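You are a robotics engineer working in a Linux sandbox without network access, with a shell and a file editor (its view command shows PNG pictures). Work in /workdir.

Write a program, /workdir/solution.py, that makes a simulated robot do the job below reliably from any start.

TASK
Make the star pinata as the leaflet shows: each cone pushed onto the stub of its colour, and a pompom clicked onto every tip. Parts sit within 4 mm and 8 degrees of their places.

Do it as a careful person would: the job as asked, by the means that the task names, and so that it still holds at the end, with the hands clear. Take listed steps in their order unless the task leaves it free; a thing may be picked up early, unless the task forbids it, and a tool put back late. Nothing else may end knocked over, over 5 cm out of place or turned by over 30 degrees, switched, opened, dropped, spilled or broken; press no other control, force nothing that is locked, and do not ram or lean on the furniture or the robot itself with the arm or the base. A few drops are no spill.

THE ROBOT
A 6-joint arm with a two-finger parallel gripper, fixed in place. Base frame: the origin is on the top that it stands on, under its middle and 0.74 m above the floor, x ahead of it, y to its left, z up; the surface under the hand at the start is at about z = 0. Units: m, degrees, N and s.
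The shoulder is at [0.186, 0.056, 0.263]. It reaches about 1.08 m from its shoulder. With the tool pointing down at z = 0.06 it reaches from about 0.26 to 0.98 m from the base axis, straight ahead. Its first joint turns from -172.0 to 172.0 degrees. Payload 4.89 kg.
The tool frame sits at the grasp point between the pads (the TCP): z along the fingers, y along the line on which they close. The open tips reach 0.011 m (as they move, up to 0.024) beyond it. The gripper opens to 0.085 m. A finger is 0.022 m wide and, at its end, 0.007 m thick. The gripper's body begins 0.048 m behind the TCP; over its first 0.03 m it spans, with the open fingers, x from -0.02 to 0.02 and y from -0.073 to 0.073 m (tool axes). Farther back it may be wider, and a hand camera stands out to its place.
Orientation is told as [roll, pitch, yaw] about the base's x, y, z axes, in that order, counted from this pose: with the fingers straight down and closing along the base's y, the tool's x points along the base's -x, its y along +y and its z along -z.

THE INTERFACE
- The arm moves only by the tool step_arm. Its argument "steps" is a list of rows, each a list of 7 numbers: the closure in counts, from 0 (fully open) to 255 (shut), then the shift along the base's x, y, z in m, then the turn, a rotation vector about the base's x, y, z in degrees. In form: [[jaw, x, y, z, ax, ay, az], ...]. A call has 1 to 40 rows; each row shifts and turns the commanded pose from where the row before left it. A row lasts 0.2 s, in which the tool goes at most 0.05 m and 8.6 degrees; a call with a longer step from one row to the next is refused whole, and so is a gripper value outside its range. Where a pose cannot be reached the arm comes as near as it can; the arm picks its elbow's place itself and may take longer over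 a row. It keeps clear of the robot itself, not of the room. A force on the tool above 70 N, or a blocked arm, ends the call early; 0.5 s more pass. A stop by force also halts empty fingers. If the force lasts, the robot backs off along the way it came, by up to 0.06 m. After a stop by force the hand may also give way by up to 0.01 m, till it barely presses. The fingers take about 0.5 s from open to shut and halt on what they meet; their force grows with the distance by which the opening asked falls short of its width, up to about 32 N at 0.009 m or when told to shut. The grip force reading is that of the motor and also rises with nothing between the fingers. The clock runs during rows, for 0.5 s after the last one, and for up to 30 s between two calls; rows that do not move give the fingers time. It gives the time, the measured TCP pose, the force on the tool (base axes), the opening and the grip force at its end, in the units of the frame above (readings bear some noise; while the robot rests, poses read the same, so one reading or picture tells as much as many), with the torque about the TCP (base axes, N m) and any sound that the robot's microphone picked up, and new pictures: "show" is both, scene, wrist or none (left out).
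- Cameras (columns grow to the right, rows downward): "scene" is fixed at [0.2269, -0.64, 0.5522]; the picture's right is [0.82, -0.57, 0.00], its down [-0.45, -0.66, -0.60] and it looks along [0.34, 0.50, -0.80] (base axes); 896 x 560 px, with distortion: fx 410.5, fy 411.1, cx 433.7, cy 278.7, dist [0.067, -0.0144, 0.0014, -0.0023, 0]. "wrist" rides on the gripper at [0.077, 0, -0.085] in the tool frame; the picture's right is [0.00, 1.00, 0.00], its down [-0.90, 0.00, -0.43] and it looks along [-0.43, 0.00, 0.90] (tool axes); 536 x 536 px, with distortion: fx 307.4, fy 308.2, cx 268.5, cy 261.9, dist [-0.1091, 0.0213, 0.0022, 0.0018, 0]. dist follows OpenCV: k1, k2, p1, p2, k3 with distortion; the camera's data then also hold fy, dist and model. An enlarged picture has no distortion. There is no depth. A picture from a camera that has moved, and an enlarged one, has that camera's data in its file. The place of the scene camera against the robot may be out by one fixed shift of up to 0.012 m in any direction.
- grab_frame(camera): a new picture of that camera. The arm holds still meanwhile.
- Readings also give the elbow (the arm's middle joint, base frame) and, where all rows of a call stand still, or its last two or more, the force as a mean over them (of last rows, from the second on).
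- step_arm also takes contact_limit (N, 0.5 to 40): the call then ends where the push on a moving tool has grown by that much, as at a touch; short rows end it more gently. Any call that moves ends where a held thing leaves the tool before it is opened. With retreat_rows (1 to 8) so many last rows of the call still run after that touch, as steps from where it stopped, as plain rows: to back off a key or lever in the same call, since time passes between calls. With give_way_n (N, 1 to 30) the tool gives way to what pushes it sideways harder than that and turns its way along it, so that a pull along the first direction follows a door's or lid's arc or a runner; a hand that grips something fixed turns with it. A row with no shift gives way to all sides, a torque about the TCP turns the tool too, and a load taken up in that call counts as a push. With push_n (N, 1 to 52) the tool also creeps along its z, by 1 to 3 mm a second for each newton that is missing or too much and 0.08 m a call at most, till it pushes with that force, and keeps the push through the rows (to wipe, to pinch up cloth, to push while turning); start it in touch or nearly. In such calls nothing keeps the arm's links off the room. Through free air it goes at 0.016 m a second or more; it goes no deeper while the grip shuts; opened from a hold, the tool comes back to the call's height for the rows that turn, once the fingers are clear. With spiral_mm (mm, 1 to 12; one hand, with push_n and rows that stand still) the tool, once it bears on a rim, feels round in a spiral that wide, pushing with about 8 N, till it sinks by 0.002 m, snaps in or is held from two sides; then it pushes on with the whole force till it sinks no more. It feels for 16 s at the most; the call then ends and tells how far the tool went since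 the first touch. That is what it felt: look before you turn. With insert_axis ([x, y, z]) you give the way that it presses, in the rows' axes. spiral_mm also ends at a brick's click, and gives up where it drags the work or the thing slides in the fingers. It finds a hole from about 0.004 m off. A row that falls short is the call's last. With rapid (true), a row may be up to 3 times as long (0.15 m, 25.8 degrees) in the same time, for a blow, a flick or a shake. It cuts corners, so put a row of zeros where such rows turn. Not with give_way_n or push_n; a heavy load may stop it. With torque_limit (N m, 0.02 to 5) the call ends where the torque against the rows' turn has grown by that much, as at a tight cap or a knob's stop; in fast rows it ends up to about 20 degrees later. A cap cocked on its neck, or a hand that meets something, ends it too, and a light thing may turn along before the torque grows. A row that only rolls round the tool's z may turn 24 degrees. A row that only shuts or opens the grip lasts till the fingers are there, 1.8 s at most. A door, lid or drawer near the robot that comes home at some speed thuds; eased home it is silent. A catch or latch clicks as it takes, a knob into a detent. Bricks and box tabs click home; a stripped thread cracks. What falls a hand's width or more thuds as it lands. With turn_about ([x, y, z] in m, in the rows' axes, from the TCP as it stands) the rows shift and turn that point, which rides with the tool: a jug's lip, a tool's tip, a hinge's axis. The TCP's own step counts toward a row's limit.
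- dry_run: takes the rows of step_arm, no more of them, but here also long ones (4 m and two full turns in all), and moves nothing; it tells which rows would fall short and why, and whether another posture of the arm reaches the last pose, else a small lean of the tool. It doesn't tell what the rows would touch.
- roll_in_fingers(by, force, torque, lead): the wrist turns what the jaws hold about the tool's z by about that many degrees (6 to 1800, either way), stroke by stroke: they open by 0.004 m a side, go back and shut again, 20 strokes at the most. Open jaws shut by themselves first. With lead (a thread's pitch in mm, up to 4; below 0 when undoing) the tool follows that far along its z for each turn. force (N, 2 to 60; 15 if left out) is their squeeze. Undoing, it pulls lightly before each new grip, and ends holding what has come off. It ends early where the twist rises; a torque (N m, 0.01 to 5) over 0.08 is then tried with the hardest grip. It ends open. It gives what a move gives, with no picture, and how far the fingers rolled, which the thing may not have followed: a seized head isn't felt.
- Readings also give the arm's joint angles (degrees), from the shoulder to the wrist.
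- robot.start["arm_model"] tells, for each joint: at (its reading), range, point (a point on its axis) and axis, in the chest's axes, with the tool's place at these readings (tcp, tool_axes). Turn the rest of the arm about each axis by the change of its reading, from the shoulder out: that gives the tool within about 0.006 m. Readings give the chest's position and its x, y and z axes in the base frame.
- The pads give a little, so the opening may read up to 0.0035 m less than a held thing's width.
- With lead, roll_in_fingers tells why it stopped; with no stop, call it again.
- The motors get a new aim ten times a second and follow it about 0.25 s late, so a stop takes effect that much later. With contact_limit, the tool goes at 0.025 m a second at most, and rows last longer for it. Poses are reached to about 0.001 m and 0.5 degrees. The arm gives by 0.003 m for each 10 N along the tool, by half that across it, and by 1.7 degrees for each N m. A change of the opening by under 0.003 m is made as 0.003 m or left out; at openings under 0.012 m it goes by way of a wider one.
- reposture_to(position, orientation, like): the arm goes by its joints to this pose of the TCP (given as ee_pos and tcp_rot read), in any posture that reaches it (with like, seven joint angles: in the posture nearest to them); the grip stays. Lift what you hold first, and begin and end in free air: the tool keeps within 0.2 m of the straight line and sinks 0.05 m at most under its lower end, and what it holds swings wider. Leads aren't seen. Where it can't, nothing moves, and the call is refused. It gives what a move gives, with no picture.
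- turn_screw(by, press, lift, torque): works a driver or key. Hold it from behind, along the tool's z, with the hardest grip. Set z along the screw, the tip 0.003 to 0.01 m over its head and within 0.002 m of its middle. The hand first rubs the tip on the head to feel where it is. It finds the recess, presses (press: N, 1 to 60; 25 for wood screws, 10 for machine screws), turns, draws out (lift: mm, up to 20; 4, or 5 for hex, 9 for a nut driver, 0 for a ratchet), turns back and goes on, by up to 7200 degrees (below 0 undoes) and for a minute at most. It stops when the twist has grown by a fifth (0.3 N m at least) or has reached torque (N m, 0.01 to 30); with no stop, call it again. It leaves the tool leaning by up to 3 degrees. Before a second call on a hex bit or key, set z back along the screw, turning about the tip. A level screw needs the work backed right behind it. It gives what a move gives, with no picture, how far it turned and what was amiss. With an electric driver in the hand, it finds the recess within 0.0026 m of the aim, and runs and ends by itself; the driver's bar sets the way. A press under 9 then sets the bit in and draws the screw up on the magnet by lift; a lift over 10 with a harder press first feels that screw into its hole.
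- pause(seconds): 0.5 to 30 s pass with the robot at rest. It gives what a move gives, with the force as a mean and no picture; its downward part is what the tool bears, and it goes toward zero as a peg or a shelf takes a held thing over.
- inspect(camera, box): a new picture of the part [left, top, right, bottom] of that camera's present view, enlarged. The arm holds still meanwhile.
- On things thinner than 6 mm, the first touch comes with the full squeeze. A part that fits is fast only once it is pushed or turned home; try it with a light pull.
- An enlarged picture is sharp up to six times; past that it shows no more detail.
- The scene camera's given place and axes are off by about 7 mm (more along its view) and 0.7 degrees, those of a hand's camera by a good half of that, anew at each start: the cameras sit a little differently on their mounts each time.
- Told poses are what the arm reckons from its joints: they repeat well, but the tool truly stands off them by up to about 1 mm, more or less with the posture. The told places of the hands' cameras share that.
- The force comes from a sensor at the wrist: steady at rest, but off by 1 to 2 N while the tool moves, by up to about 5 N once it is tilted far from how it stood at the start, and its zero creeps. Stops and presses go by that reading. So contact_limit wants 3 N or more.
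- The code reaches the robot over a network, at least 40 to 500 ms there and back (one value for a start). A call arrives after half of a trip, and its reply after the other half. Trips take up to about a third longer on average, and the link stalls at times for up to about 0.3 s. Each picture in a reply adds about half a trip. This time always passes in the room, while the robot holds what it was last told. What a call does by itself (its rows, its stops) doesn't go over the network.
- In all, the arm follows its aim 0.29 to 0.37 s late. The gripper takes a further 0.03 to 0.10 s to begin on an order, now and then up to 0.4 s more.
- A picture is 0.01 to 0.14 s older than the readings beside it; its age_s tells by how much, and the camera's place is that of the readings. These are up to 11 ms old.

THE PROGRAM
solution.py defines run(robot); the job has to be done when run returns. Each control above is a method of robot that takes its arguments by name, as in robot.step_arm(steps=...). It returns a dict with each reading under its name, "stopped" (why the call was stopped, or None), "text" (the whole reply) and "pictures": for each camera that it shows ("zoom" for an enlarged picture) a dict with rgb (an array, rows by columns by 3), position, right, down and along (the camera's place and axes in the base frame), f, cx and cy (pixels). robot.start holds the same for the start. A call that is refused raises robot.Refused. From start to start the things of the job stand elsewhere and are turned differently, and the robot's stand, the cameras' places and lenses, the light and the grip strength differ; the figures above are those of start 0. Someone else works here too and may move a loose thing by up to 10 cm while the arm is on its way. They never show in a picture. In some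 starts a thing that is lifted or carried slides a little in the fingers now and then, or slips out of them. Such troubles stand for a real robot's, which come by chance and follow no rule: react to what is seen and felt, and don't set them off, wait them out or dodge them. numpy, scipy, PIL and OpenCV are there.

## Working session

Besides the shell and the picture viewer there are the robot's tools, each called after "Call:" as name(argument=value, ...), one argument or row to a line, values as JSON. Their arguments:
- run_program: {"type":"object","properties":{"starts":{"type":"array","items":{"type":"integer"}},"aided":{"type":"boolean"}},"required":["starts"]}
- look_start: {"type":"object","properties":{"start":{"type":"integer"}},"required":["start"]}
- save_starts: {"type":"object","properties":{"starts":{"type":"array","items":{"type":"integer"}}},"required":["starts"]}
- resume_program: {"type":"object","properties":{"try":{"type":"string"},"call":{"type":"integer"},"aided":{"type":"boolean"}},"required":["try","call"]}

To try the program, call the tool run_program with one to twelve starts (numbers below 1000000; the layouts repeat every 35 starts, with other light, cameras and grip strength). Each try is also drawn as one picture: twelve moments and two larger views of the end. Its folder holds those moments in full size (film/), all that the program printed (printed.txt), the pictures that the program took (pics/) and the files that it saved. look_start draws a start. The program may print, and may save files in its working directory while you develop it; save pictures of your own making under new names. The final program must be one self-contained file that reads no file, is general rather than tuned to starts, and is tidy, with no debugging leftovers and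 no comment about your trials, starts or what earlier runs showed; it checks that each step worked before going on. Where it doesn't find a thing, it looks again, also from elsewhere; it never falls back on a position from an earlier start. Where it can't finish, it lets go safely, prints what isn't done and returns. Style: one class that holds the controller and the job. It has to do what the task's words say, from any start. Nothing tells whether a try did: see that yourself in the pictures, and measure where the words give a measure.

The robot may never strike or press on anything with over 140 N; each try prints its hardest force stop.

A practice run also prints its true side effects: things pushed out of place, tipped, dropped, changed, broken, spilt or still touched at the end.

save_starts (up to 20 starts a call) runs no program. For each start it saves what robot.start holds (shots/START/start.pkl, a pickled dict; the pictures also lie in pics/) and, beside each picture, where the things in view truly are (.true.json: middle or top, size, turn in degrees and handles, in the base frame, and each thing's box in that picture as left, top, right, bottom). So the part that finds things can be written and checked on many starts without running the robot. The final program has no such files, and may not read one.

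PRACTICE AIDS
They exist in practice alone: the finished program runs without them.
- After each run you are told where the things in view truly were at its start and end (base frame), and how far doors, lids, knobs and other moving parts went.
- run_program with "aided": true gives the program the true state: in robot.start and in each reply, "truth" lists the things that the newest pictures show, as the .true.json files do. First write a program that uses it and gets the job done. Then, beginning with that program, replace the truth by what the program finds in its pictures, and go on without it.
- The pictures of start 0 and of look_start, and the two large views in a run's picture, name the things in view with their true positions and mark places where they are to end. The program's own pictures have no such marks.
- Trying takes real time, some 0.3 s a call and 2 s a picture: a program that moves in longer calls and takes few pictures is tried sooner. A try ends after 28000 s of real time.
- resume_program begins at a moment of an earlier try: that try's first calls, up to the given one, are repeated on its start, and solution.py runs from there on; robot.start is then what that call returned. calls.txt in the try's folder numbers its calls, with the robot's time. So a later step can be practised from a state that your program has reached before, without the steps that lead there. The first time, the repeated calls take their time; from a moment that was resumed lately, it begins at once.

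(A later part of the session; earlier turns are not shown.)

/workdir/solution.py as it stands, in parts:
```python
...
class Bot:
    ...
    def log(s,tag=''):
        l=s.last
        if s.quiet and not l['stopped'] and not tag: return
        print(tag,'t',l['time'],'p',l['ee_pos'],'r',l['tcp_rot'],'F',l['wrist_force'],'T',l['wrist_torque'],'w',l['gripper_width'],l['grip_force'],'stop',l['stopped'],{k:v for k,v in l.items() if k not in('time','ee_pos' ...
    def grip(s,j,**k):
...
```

View /workdir/tmp/a.png

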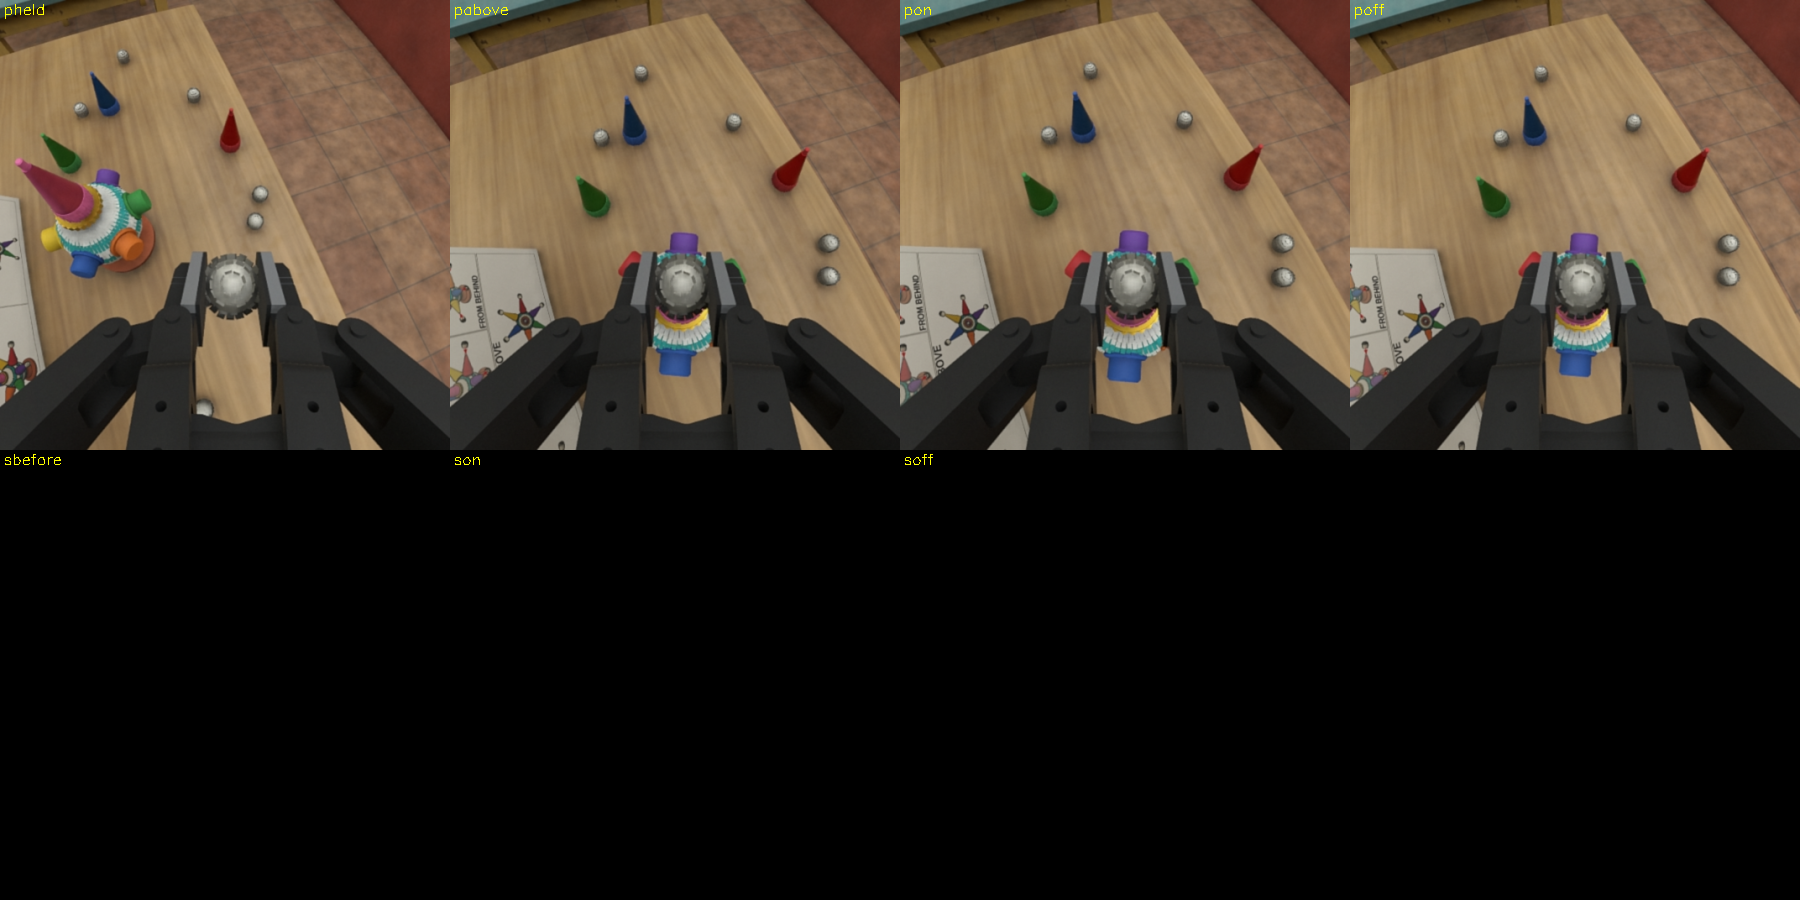

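```bash
cd /workdir
mkdir -p src; cat > src/a_head.py <<'E'
"""Builds the star pinata in the order of its leaflet."""
from types import SimpleNamespace as Record

import cv2
import numpy as np
from scipy.optimize import least_squares
from scipy.spatial.transform import Rotation

UP = np.array([0.0, 0.0, 1.0])

# The robot (m, degrees).
TOOL_DOWN = np.diag([-1.0, 1.0, -1.0])
SHOULDER = np.array([0.06, 0.0, 0.263])
UPPER_ARM, FOREARM, WRIST_SIDE, WRIST_LINK, HAND_LENGTH = 0.425, 0.392, 0.134, 0.1, 0.242
JOINT_MIN = np.array([-166.0, -60.0, 12.0, -62.0, 22.0, -171.0])
JOINT_MAX = np.array([166.0, 108.0, 160.0, 269.0, 158.0, 171.0])
FULL_OPENING = 0.0853
CAMERA_PLACE = np.array([0.077, 0.0, -0.085])
CAMERA_TILT = 25.5
PLATE_MIDDLE, PLATE_HALF = np.array([0.005, -0.045, 0.045]), np.array([0.16, 0.18, 0.058])
POLE = np.array([-0.09, -0.17])

# The kit (m, degrees). Distances on the ball count from its centre.
BALL_HEIGHT, BALL_RADIUS, STUB_RISE = 0.098, 0.056, 12.0
STUB_RADIUS, STUB_CHAMFER, SIDE_STUB_END, TOP_STUB_END = 0.016, 0.0025, 0.076, 0.085
COLLAR_RADIUS, COLLAR_TOP = 0.022, 0.056
STUB_BEARING = {"red": 0, "yellow": 60, "blue": 120, "orange": 180, "green": 240, "purple": 300}
CONE_LENGTH, PIN_FOOT, POMPOM_LENGTH, ROSETTE_HEIGHT = 0.099, 0.088, 0.026, 0.009
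LEAFLET_WIDTH, LEAFLET_HEIGHT, LEAFLET_LEAN, LEAFLET_DEPTH = 0.42, 0.297, 60.0, 0.18


def unit(v):
    v = np.asarray(v, float)
    return v / np.maximum(np.linalg.norm(v, axis=-1, keepdims=True), 1e-12)


def turn(axis, degrees):
    """Rotation matrices about the base axis 'x', 'y' or 'z'."""
    a = np.radians(np.asarray(degrees, float))
    i = "xyz".index(axis)
    j, k = (i + 1) % 3, (i + 2) % 3
    m = np.zeros(a.shape + (3, 3))
    m[..., i, i] = 1.0
    m[..., j, j] = m[..., k, k] = np.cos(a)
    m[..., k, j] = np.sin(a)
    m[..., j, k] = -np.sin(a)
    return m


def direction(bearing, rise=0.0):
    b, r = np.broadcast_arrays(np.radians(bearing), np.radians(rise))
    return np.stack([np.cos(b) * np.cos(r), np.sin(b) * np.cos(r), np.sin(r)], -1)


def bearing_of(v):
    return float(np.degrees(np.arctan2(v[1], v[0])))


def angle_between(a, b):
    return float(np.degrees(np.arccos(np.clip(unit(a) @ unit(b), -1.0, 1.0))))


def frame_along(z, x=None):
    """Axes (as columns) with the given z, and with x as near to the given one as can be."""
    z = unit(z)
    x = np.eye(3)[np.argmin(np.abs(z))] if x is None else np.asarray(x, float)
    x = unit(x - z * (x @ z))
    return np.column_stack([x, np.cross(z, x), z])


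def turn_between(start, end):
    """The rotation vector, in degrees, that takes one set of axes to another."""
    return Rotation.from_matrix(end @ start.T).as_rotvec(degrees=True)


def arm_frames(q):
    """Side axis, elbow, wrist, wrist link, TCP and tool axes for joint angles (..., 6)."""
    q = np.asarray(q, float)
    side = direction(q[..., 0] + 90)
    elbow = SHOULDER + UPPER_ARM * direction(q[..., 0], 90 - q[..., 1])
    wrist = elbow + FOREARM * direction(q[..., 0], 90 - q[..., 1] - q[..., 2])
    pitch = q[..., 1] + q[..., 2] - q[..., 3]
    link = direction(q[..., 0], -pitch)
    axes = (turn("z", q[..., 0]) @ turn("y", pitch) @ turn("x", 90 - q[..., 4])
            @ turn("z", -q[..., 5]) @ TOOL_DOWN)
    tcp = wrist + WRIST_SIDE * side + WRIST_LINK * link + HAND_LENGTH * axes[..., 2]
    return side, elbow, wrist, link, tcp, axes


def joint_angles(tcp, axes):
    """Elbow-up joint angles (..., 6) for tool poses; NaN where the arm cannot take them."""
    w = tcp - HAND_LENGTH * axes[..., 2] - SHOULDER
    with np.errstate(invalid="ignore"):
        out = np.sqrt(w[..., 0] ** 2 + w[..., 1] ** 2 - WRIST_SIDE ** 2)
        q1 = np.degrees(np.arctan2(w[..., 1], w[..., 0]) - np.arctan2(WRIST_SIDE, out))
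        m = turn("z", -q1) @ axes @ TOOL_DOWN
        pitch = np.arctan2(m[..., 0, 2], m[..., 2, 2])
        q5 = 90 + np.degrees(np.arcsin(np.clip(m[..., 1, 2], -1, 1)))
        q6 = -np.degrees(np.arctan2(m[..., 1, 0], m[..., 1, 1]))
        f, z = out - WRIST_LINK * np.cos(pitch), w[..., 2] + WRIST_LINK * np.sin(pitch)
        q3 = np.arccos((f * f + z * z - UPPER_ARM ** 2 - FOREARM ** 2) / (2 * UPPER_ARM * FOREARM))
        q2 = np.arctan2(f, z) - np.arctan2(FOREARM * np.sin(q3), UPPER_ARM + FOREARM * np.cos(q3))
        q = np.stack([q1, *np.degrees([q2, q3, q2 + q3 - pitch]), q5, q6], -1)
        fine = ((q >= JOINT_MIN) & (q <= JOINT_MAX)).all(-1)
    return np.where(fine[..., None], q, np.nan)


def finger_reach(opening):
    """How far the finger tips stand beyond the TCP."""
    return np.sqrt(0.057 ** 2 - (opening / 2 - 0.006) ** 2) - 0.033


def hand_spheres(opening):
    """Spheres (x, y, z, radius) in the tool frame that cover the hand."""
    half, tip, k = opening / 2, finger_reach(opening), opening / FULL_OPENING
    spheres = [(0, 0, -0.14, 0.044), (0, 0, -0.115, 0.043), (0, 0, -0.067, 0.022),
               (-0.05, 0, -0.122, 0.019), (-0.05, 0, -0.099, 0.019),
               (0.088, 0, -0.097, 0.025), (0.058, 0, -0.118, 0.014)]
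    for s in (-1, 1):
        knee = np.array([0, s * (0.055 + 0.012 * k), -0.064 - 0.019 * k, 0.014])
        heel = np.array([0, s * (half + 0.024), tip - 0.044, 0.014])
        spheres += [(0, s * 0.024, -0.086, 0.025), knee, (2 * knee + heel) / 3, (knee + 2 * heel) / 3, heel]
        for x in (-1, 1):
            spheres += [(x * 0.01, s * (half + 0.008), tip - 0.046, 0.0105),
                        (x * 0.01, s * (half / 2 + 0.011), tip / 2 - 0.06, 0.011)]
            spheres += [(x * 0.005, s * (half + 0.006), tip - back, 0.0072) for back in (0.006, 0.017, 0.029)]
    return np.array(spheres, float)


def part_spheres(kind, base, axis):
    """Spheres (x, y, z, radius) that cover a loose part."""
    if kind == "rosette":
        ring = base + ROSETTE_HEIGHT / 2 * axis + 0.022 * direction(np.arange(0, 360, 30)) @ frame_along(axis).T
        return np.column_stack([ring, np.full(len(ring), 0.007)])
    chain = {"cone": [(0.016, 0.0225), (0.034, 0.018), (0.05, 0.0145), (0.064, 0.0115), (0.076, 0.009),
                      (0.086, 0.0065), (0.095, 0.005)],
             "pompom": [(0.013, 0.0145)]}[kind]
    return np.array([[*(base + h * axis), r] for h, r in chain])


def box_distance(points, half):
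    d = np.abs(points) - half
    return np.linalg.norm(np.maximum(d, 0), axis=-1) + np.minimum(d.max(-1), 0)


E
cat > src/c_motion.py <<'E'
    # ------------------------------------------------------------------ the room

    def stub_axis(self, colour, ball=None):
        ball = ball or self.ball
        local = UP if colour == "pink" else direction(STUB_BEARING[colour], STUB_RISE)
        return ball.axes @ local

    def seat(self, colour):
        """Where the base of a cone belongs, and its axis."""
        axis = self.stub_axis(colour)
        return self.ball.centre + (COLLAR_TOP + (ROSETTE_HEIGHT if colour == "pink" else 0)) * axis, axis

    def obstacles(self, without=()):
        """Spheres (x, y, z, radius) that cover the kit, leaving out the named things."""
        found = [np.array([[0.0, 0.0, -1.0, 0.0]])]
        if self.ball is not None and "ball" not in without:
            centre = self.ball.centre
            foot = centre + 0.038 * direction(np.arange(0, 360, 30)) - (BALL_HEIGHT - 0.006) * UP
            found += [[[*centre, 0.06], [*(centre - 0.07 * UP), 0.036]], np.column_stack([foot, np.full(12, 0.016)])]
            for colour in (*STUB_BEARING, "pink"):
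                if colour + " stub" not in without:
                    end = TOP_STUB_END if colour == "pink" else SIDE_STUB_END
                    found.append([[*(centre + (end - 0.012) * self.stub_axis(colour)), 0.019]])
        for name, part in self.parts.items():
            if name not in without and part.state in ("loose", "fitted"):
                found.append(part_spheres(part.kind, part.base, part.axis))
        return np.vstack(found)

    def leaflet_distance(self, points):
        """Distance to the wedge that holds the leaflet and its stand."""
        if self.leaflet is None:
            return np.full(points.shape[:-1], 1.0)
        x, y, z = np.moveaxis((points - self.leaflet.foot) @ turn("z", self.leaflet.bearing), -1, 0)
        c, s = np.cos(np.radians(LEAFLET_LEAN)), np.sin(np.radians(LEAFLET_LEAN))
        faces = [np.abs(x) - LEAFLET_WIDTH / 2, z * c - y * s, y * c + z * s - LEAFLET_HEIGHT]
        return np.maximum(np.maximum.reduce(faces + [y - LEAFLET_DEPTH]),
                          np.linalg.norm(np.maximum(faces, 0), axis=0) - 1e3 * (np.max(faces, 0) < 0)) - 0.008

    def clearance(self, q, opening, load=None, without=(), obstacles=None):
        """The least gap between the robot and the room for joint angles (n, 6); NaN counts as a clash.

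        The fingers and what they hold work close to the table and are not measured against it
        unless they come within a millimetre."""
        q = np.atleast_2d(q)
        gaps = np.full(len(q), -1.0)
        obstacles = self.obstacles(without) if obstacles is None else obstacles
        hand = hand_spheres(opening)
        fingers = np.flatnonzero(hand[:, 2] > -0.042)
        carried = np.zeros((0, 4)) if load is None else load
        hand = np.vstack([hand, carried])
        valid = np.flatnonzero(~np.isnan(q).any(1))
        for chunk in np.array_split(valid, len(valid) // 200 + 1):
            if not len(chunk):
                continue
            side, elbow, wrist, link, tcp, axes = arm_frames(q[chunk])
            bend = wrist + WRIST_SIDE * side
            arm = [(SHOULDER + 0.14 * side, 0.08), (elbow + 0.13 * side, 0.075), (elbow + 0.02 * side, 0.07)]
            arm += [(SHOULDER + 0.138 * side + t * (elbow - SHOULDER), 0.062) for t in (0.2, 0.4, 0.6, 0.8)]
            arm += [(elbow + 0.007 * side + t * (wrist - elbow), 0.05) for t in np.linspace(0.2, 0.9, 7)]
            outer = len(arm) - 3
            arm += [(wrist + t * side, 0.049) for t in (-0.018, 0.02, 0.06)]
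            arm += [(bend + t * link, 0.048) for t in (-0.022, 0.01, 0.05)]
            arm += [(tcp - t * axes[..., 2], 0.047) for t in (0.264, 0.235, 0.2, 0.17)]
            points = np.concatenate([np.stack([p for p, _ in arm], 1),
                                     tcp[:, None] + hand[:, :3] @ axes.transpose(0, 2, 1)], 1)
            radii = np.concatenate([[r for _, r in arm], hand[:, 3]])
            squares = ((points ** 2).sum(-1)[..., None] + (obstacles[:, :3] ** 2).sum(-1)
                       - 2 * points @ obstacles[:, :3].T)
            gap = (np.sqrt(np.maximum(squares, 0)) - obstacles[:, 3]).min(-1)
            gap = np.minimum(gap, self.leaflet_distance(points)) - radii
            height = points[..., 2] - radii
            low = len(arm) + fingers
            height[:, low] = np.where(height[:, low] > 0.0005, 1.0, height[:, low] - 0.0005)
            height[:, len(radii) - len(carried):] = 1.0
            gap = np.minimum(gap, height)
            far = points[:, outer:]
            column = np.maximum(np.linalg.norm(far[..., :2] - SHOULDER[:2], axis=-1) - 0.075, far[..., 2] - 0.345)
            own = np.minimum(np.minimum(box_distance(far - PLATE_MIDDLE, PLATE_HALF), column),
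                             np.linalg.norm(far[..., :2] - POLE, axis=-1) - 0.045)
            inner = np.linalg.norm(far[:, 3:, None] - points[:, None, :7], axis=-1) - radii[:7]
            own[:, 3:] = np.minimum(own[:, 3:], inner.min(-1))
            forearm = np.linalg.norm(points[:, len(arm):, None] - points[:, None, 7:14], axis=-1) - radii[7:14]
            own[:, len(arm) - outer:] = np.minimum(own[:, len(arm) - outer:], forearm.min(-1))
            gap[:, outer:] = np.minimum(gap[:, outer:], own - radii[outer:] - 0.005)
            gaps[chunk] = gap.min(1)
        return gaps

    # ------------------------------------------------------------------ moving

    @property
    def tcp(self):
        return np.array(self.reading["ee_pos"], float)

    @property
    def axes(self):
        return Rotation.from_euler("xyz", self.reading["tcp_rot"], degrees=True).as_matrix() @ TOOL_DOWN

    @property
    def joints(self):
        return np.delete(np.array(self.reading["joint angles"], float), 2)

    def load(self):
        """Spheres in the tool frame that cover what the fingers hold."""
        return None if self.held is None else part_spheres(self.held.kind, self.held.base, self.held.axis)

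    def send(self, rows, **options):
        """Runs rows of (shift, turn). Returns whether all of them ran to their end."""
        jaw = int(np.clip(round(255 * (1 - self.opening / FULL_OPENING)), 0, 255))
        for first in range(0, len(rows), 40):
            batch = np.array(rows[first:first + 40], float)
            self.reading = self.robot.step_arm(steps=[[jaw, *row] for row in batch.tolist()], **options)
            self.sounds += str(self.reading.get("heard", ""))
            for row in batch:
                self.aim = (self.aim[0] + row[:3], Rotation.from_rotvec(row[3:], degrees=True).as_matrix() @ self.aim[1])
            if self.reading["stopped"] or "now the measured one" in self.reading["text"]:
                self.aim = (self.tcp, self.axes)
                self.trace("cut short:", self.reading["text"])
                return False
        return True

    @staticmethod
    def rows_through(poses, pace, swing):
        """Rows that lead through tool poses, at most pace (m) and swing (degrees) a row."""
        rows = []
        for (p0, r0), (p1, r1) in zip(poses, poses[1:]):
            shift, twist = p1 - p0, turn_between(r0, r1)
            count = int(max(1, np.ceil(np.linalg.norm(shift) / pace), np.ceil(np.linalg.norm(twist) / swing)))
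            rows += [np.concatenate([shift, twist]) / count] * count
        return rows

    def glide(self, tcp, axes=None, pace=0.015, **options):
        """Moves the tool along a straight line."""
        goal = (np.asarray(tcp, float), self.aim[1] if axes is None else axes)
        return self.send(self.rows_through([self.aim, goal], pace, 6.0), **options)

    def set_fingers(self, opening):
        self.opening = opening
        return self.send([np.zeros(6)])

    @staticmethod
    def between(q0, q1, spacing=1.5):
        weights = np.array([1.0, 1.0, 0.8, 0.5, 0.5, 0.2])
        count = int(np.ceil(np.linalg.norm((q1 - q0) * weights) / spacing))
        return np.linspace(q0, q1, max(count, 1) + 1)

    def find_path(self, start, goal, opening, load, margin=0.025):
        """Joint waypoints that keep the margin from the room, but for what the two ends lack of it."""
        obstacles = self.obstacles()
        ends = np.array([start, goal])
        end_gaps = self.clearance(ends, opening, load, obstacles=obstacles)
        end_places = arm_frames(ends)[4]

        def free(q0, q1):
            q = self.between(q0, q1)
            places = arm_frames(q)[4]
            away = np.linalg.norm(places[:, None] - end_places, axis=-1)
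            needed = np.minimum(margin, (end_gaps - 0.003 + 0.15 * away).min(1))
            floor = np.minimum(0.07, (end_places[:, 2] - 0.003 + 0.1 * away).min(1))
            return bool((places[:, 2] >= floor).all()
                        and (self.clearance(q[::4], opening, load, obstacles=obstacles) >= needed[::4]).all()
                        and (self.clearance(q, opening, load, obstacles=obstacles) >= needed).all())

        if free(start, goal):
            return [start, goal]
        trees = [[(start, None)], [(goal, None)]]
        for tree in trees:
            _, _, _, _, tcp, axes = arm_frames(tree[0][0])
            for rise in (0.05, 0.1, 0.16, 0.24):
                for back in (0.0, 0.06):
                    q = joint_angles(tcp + rise * UP - back * axes[:, 2], axes)
                    if not np.isnan(q).any() and free(tree[0][0], q):
                        tree.append((q, 0))
        pairs = sorted(((i, j) for i in range(len(trees[0])) for j in range(len(trees[1]))), key=sum)
        link = next(((i, j) for i, j in pairs if free(trees[0][i][0], trees[1][j][0])), None)
        low, high = np.maximum(ends.min(0) - 45, JOINT_MIN), np.minimum(ends.max(0) + 45, JOINT_MAX)
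        for _ in range(1200):
            if link:
                break
            q = self.random.uniform(low, high)
            if not -80 < q[1] + q[2] - q[3] < 80 or self.clearance(q, opening, load, obstacles=obstacles)[0] < margin:
                continue
            joined = []
            for tree in trees:
                nearest = np.argsort([np.abs(node - q)[:5].sum() for node, _ in tree])[:3]
                parent = next((int(i) for i in nearest if free(tree[i][0], q)), None)
                if parent is not None:
                    tree.append((q, parent))
                    joined.append(len(tree) - 1)
            link = joined if len(joined) == 2 else None
        if not link:
            return None
        halves = []
        for tree, index in zip(trees, link):
            halves.append([])
            while index is not None:
                halves[-1].append(tree[index][0])
                index = tree[index][1]
        path = halves[0][::-1] + halves[1]
        for _ in range(25):
            if len(path) < 3:
                break
            i, j = sorted(self.random.choice(len(path) - 1, 2, replace=False))
            a, b = (path[k] + self.random.random() * (path[k + 1] - path[k]) for k in (i, j))
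            if free(a, b):
                path = path[:i + 1] + [a, b] + path[j + 1:]
        kept = [0]
        while kept[-1] < len(path) - 1:
            kept.append(next((j for j in range(len(path) - 1, kept[-1] + 1, -1) if free(path[kept[-1]], path[j])),
                             kept[-1] + 1))
        return [path[k] for k in kept]

    def travel(self, tcp, axes):
        """Takes the tool to a pose round all known obstacles. Returns whether it arrived."""
        goal = joint_angles(np.asarray(tcp, float), axes)
        if np.isnan(goal).any():
            return False
        opening, load = max(self.opening, self.reading["gripper_width"]), self.load()
        path = (self.find_path(self.joints, goal, opening, load)
                or self.find_path(self.joints, goal, opening, load, margin=0.01))
        if path is None:
            return False
        poses = [self.aim]
        for q0, q1 in zip(path, path[1:]):
            q = self.between(q0, q1, spacing=0.25)
            _, _, _, _, places, frames = arm_frames(q)
            pace = np.interp(self.clearance(q[::4], opening, load), [0.01, 0.08], [0.014, 0.04])
            pace = np.repeat(pace, 4)[:len(q) - 1]
            swing = np.degrees(Rotation.from_matrix(frames[1:] @ frames[:-1].transpose(0, 2, 1)).magnitude())
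            cost = np.maximum.reduce([np.linalg.norm(np.diff(places, axis=0), axis=1) / pace, swing / 7.0,
                                      np.abs(np.diff(q, axis=0)).max(1) / 8.0])
            total = np.concatenate([[0.0], np.cumsum(cost)])
            marks = np.linspace(0, total[-1], int(np.ceil(total[-1])) + 1)[1:]
            for t in np.interp(marks, total, np.linspace(0, 1, len(q))):
                poses.append(tuple(arm_frames(q0 + t * (q1 - q0))[4:]))
        poses.append((np.asarray(tcp, float), axes))
        return self.send(self.rows_through(poses, 0.048, 8.4))

E
cat > src/x_exp.py <<'E'
import pickle
class Pinata:
    def __init__(self, robot):
        self.robot=robot; self.reading=robot.start; self.aim=(self.tcp,self.axes); self.opening=self.reading['gripper_width']
        self.parts={}; self.ball=None; self.leaflet=None; self.held=None; self.sounds=''; self.random=np.random.default_rng(0)
    def trace(self,*a): print('[%.0f]'%self.reading['time'],*[str(x).replace('\n',' | ')[:600] for x in a])
    def truth(self,show=()):
        T={}
        for c in('scene','wrist'):
            for t in self.robot.grab_frame(camera=c)['truth']: T[(t['name'],tuple(t['centre']))]=t
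        for t in T.values():
            if any(s in t['name'] for s in show) and (t['centre'][2]>0.06 or t['tilt']): print('    ',t['name'],t['centre'],t['yaw'],t['tilt'],t['foot_top_z'])
        return list(T.values())
    def shot(self,name,X=None,half=0.1,cam='wrist'):
        r=self.robot.grab_frame(camera=cam); p=r['pictures'][cam]
        if X is not None:
            d=np.asarray(X)-p['position']; z=d@p['along']; u=np.array([p['cx']+p['f']*(d@p['right'])/z,p['cy']+p['f']*(d@p['down'])/z]); h=half*p['f']/z
            r=self.robot.inspect(camera=cam,box=[int(max(0,u[0]-h)),int(max(0,u[1]-h)),int(u[0]+h),int(u[1]+h)]); p=r['pictures']['zoom']
        cv2.imwrite(name+'.png',p['rgb'][:,:,::-1]); pickle.dump((p,{k:v for k,v in self.reading.items() if k!='pictures'},r.get('truth')),open(name+'.pkl','wb'))
    def fine(self,p,R):
        for i in range(3):
            self.glide(self.aim[0]+p-self.tcp,R)
            if np.linalg.norm(p-self.tcp)<0.0004: break
    def take(self,name,al,op,shut):
        part=self.parts[name]; psi=np.arange(0,360,10.); R=turn('z',psi)@turn('y',al)@TOOL_DOWN
        p=part.base+[0,0,0.018]-0.011*R[...,2]
        g=np.minimum(*[self.clearance(joint_angles(p-k*R[...,2],R),op,without=[name]) for k in(0,0.06)]); i=np.argmax(g); p,R=p[i],R[i]
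        self.opening=op; assert self.travel(p-0.06*R[:,2],R); self.glide(p,R); self.fine(p,R); self.set_fingers(shut)
        print('took',name,psi[i],g[i].round(3),self.reading['gripper_width'],self.reading['grip_force'])
        o=self.axes.T@(part.base-self.tcp); o[1]=0
        self.held=Record(kind=part.kind,base=o,axis=self.axes.T@UP); part.state='held'; self.glide(p+[0,0,0.06])
    def bring(self,base,axis,back):
        R=frame_along(axis,UP if abs(axis[2])<.9 else [-1,0,0])@frame_along(self.held.axis,[0,0,-1]).T; p=base-R@self.held.base
        assert self.travel(p+(back+0.03)*axis,R); self.glide(p+back*axis,R); self.fine(p+back*axis,R); return p,R
    def probe(self,d,n,tag):
        F0=np.array(self.robot.pause(seconds=0.5)['wrist_force']); p0=self.tcp; out=[]
        for i in range(n):
            self.glide(self.aim[0]+d); F=np.array(self.reading['wrist_force'])-F0; out.append('%.1f:%.1f/%.1f%s'%(1000*(self.tcp-p0)@unit(d),-F@unit(d),np.linalg.norm(np.cross(F,unit(d))),self.reading.get('heard','')))
        print(tag,' '.join(out))
    def setup(self,T):
        n=0
        for t in T:
            c=np.array(t['centre'])
            if 'ball' in t['name']: self.ball=Record(centre=np.array([c[0],c[1],BALL_HEIGHT]),axes=turn('z',t['yaw']))
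            else:
                kind=t['name'].split()[1]; name=t['name'].split()[0] if kind=='cone' else kind
                if kind=='pompom': name='pompom %d'%n; n+=1
                self.parts[name]=Record(kind=kind,base=np.array([c[0],c[1],t['foot_top_z'][0]]),axis=UP,state='loose')
E
cat > src/y_exp.py <<'E'
def run(robot):
    s=Pinata(robot); s.setup(robot.start['truth']); s.leaflet=Record(foot=np.array([0.516,-0.111,0]),bearing=3.5)
    c=robot.start['pictures']['scene']['position']
    for k,(p,b) in enumerate([([0.6,-0.55,0.45],175),([0.55,-0.4,0.5],-170)]):
        R=turn('z',b)@turn('y',-(85 if k==0 else 75))@TOOL_DOWN@turn('z',180); print(s.travel(p,R)); s.shot(f'up{k}')
    for col in('green','orange','purple'):
        s.take(col,55,0.07,0.0365); base,a=s.seat(col); p,R=s.bring(base,a,0.024); s.shot(col+'_before')
        s.probe(-a*0.002,14,col); s.truth(['ball',col]); s.held=None; s.set_fingers(0.06); s.glide(s.aim[0]-0.07*R[:,2]); s.truth(['ball',col]); s.shot(col+'_after')
        s.parts[col]=Record(kind='cone',base=base,axis=a,state='fitted')
    s.travel([0.5,-0.35,0.35],TOOL_DOWN); s.shot('end',s.ball.centre,0.2,'scene')
E
cat src/a_head.py src/x_exp.py src/c_motion.py src/y_exp.py > solution.py
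```

```text
(no output)
```

Call:
run_program(
  starts=[28],
  aided=true,
)

```text
start 28: the program ran to its end; ended at 182 s after 111 calls; force stops 0; side effects: none; picture: runs/010_start28/film.png
truly, at the start (base frame, m): pinata ball middle [0.566, -0.288, 0.092], turned 36.0 degrees; red cone middle [0.694, -0.531, 0.05], turned -107.0 degrees; yellow cone middle [0.253, -0.547, 0.05], turned 76.0 degrees; blue cone middle [0.876, -0.314, 0.05], turned -111.0 degrees; orange cone middle [0.21, -0.32, 0.05], turned -106.0 degrees; green cone middle [0.761, -0.213, 0.05], turned 64.0 degrees; purple cone middle [0.161, -0.471, 0.05], turned -92.0 degrees; pink cone middle [0.721, -0.413, 0.05], turned -169.0 degrees; gold rosette middle [0.36, -0.282, 0.005], turned -103.0 degrees; white pompom middle [0.409, -0.424, 0.013], turned 113.0 degrees; white pompom middle [0.278, -0.341, 0.013], turned -144.0 degrees; white pompom middle [0.567, -0.542, 0.013], turned 108.0 degrees; white pompom middle [0.521, -0.515, 0.013], turned -74.0 degrees; white pompom middle [0.834, -0.497, 0.013], turned 74.0 degrees; white pompom middle [1.022, -0.371, 0.013], turned -111.0 degrees; white pompom middle [0.887, -0.252, 0.013], turned 49.0 degrees
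truly, at the end (base frame, m): pinata ball middle [0.44, -0.266, 0.092], turned 38.0 degrees; red cone middle [0.694, -0.531, 0.05], turned -107.0 degrees; yellow cone middle [0.253, -0.547, 0.05], turned 76.0 degrees; blue cone middle [0.876, -0.314, 0.05], turned -111.0 degrees; orange cone middle [0.493, -0.376, 0.014], turned 163.0 degrees; green cone middle [0.599, -0.394, 0.014], turned -20.0 degrees; purple cone middle [0.161, -0.471, 0.05], turned -92.0 degrees; pink cone middle [0.721, -0.413, 0.05], turned -169.0 degrees; gold rosette middle [0.36, -0.282, 0.005], turned -103.0 degrees; white pompom middle [0.409, -0.424, 0.013], turned 113.0 degrees; white pompom middle [0.278, -0.341, 0.013], turned -144.0 degrees; white pompom middle [0.567, -0.542, 0.013], turned 108.0 degrees; white pompom middle [0.521, -0.515, 0.013], turned -74.0 degrees; white pompom middle [0.834, -0.497, 0.013], turned 74.0 degrees; white pompom middle [1.022, -0.371, 0.013], turned -111.0 degrees; white pompom middle [0.887, -0.252, 0.013], turned 49.0 degrees
False
False
took green 50.0 0.011 0.0393 7.8
green 1.5:0.1/0.3 3.9:-0.3/0.6 5.7:0.1/0.1 7.5:-0.3/0.3 9.7:0.1/0.1 11.7:-0.1/0.4 13.5:0.3/0.6 15.3:-0.1/0.3 17.5:-0.1/0.4 19.3:0.1/0.3 21.1:-0.0/0.3 23.4:-0.1/0.1 25.4:0.2/0.3 27.3:-0.2/0.3
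     pinata ball [0.515, -0.287, 0.092] 35.0 0 [0.0, 0.183]
     green cone [0.577, -0.388, 0.119] 146.0 78 [0.084, 0.154]
     pinata ball [0.513, -0.288, 0.092] 31.0 0 [0.0, 0.183]
     green cone [0.599, -0.394, 0.014] -20.0 103 [-0.017, 0.046]
took orange 210.0 0.018 0.0407 14.1
orange 0.3:5.3/2.9 1.9:5.0/1.9 3.6:5.4/3.1 5.4:6.2/3.0 6.9:6.6/3.3 8.9:6.6/5.3 11.6:6.6/3.9 12.8:6.7/4.1 14.9:7.9/4.9 17.1:7.1/4.6 18.1:8.8/6.9 19.9:8.1/6.0 21.8:7.1/5.5 23.9:7.9/6.0
     pinata ball [0.528, -0.271, 0.092] 22.0 0 [0.0, 0.183]
     orange cone [0.491, -0.378, 0.141] 127.0 62 [0.092, 0.19]
     pinata ball [0.528, -0.271, 0.092] 22.0 0 [0.0, 0.183]
     orange cone [0.493, -0.376, 0.014] 162.0 102 [-0.021, 0.048]
took purple 190.0 0.021 0.0359 0.0
purple 1.2:2.4/1.7 2.9:2.8/1.4 5.2:3.3/1.5 7.3:2.6/1.5 8.5:3.0/1.1 11.5:3.1/0.6 13.3:3.3/1.8 16.2:2.4/1.3 17.5:3.2/1.7 19.2:4.0/0.9 21.2:3.7/1.6 23.5:3.6/1.4 25.4:3.0/1.6 27.4:3.9/1.6
     pinata ball [0.441, -0.264, 0.092] 40.0 0 [0.0, 0.183]
     pinata ball [0.44, -0.266, 0.092] 38.0 0 [0.0, 0.183]
```

```bash
cd /workdir; ls src tmp runs
```

```text
runs:
003_start7
004_start7
005_start28
006_start28
007_start28
007_start8
008_start28
009_start28
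010_start28

src:
a_head.py
c_motion.py
x_exp.py
y_exp.py

tmp:
a.png
b.png
base.py
geo.py
h0.png
h1.png
h2.png
h3.png
h4.png
lay.py
layouts.pkl
m0.png
m12.png
m18.png
m24.png
m30.png
m6.png
mk.py
mont.py
o0.png
o1.png
o2.png
o3.png
o4.png
o5.png
o6.png
o7.png
t.py
```

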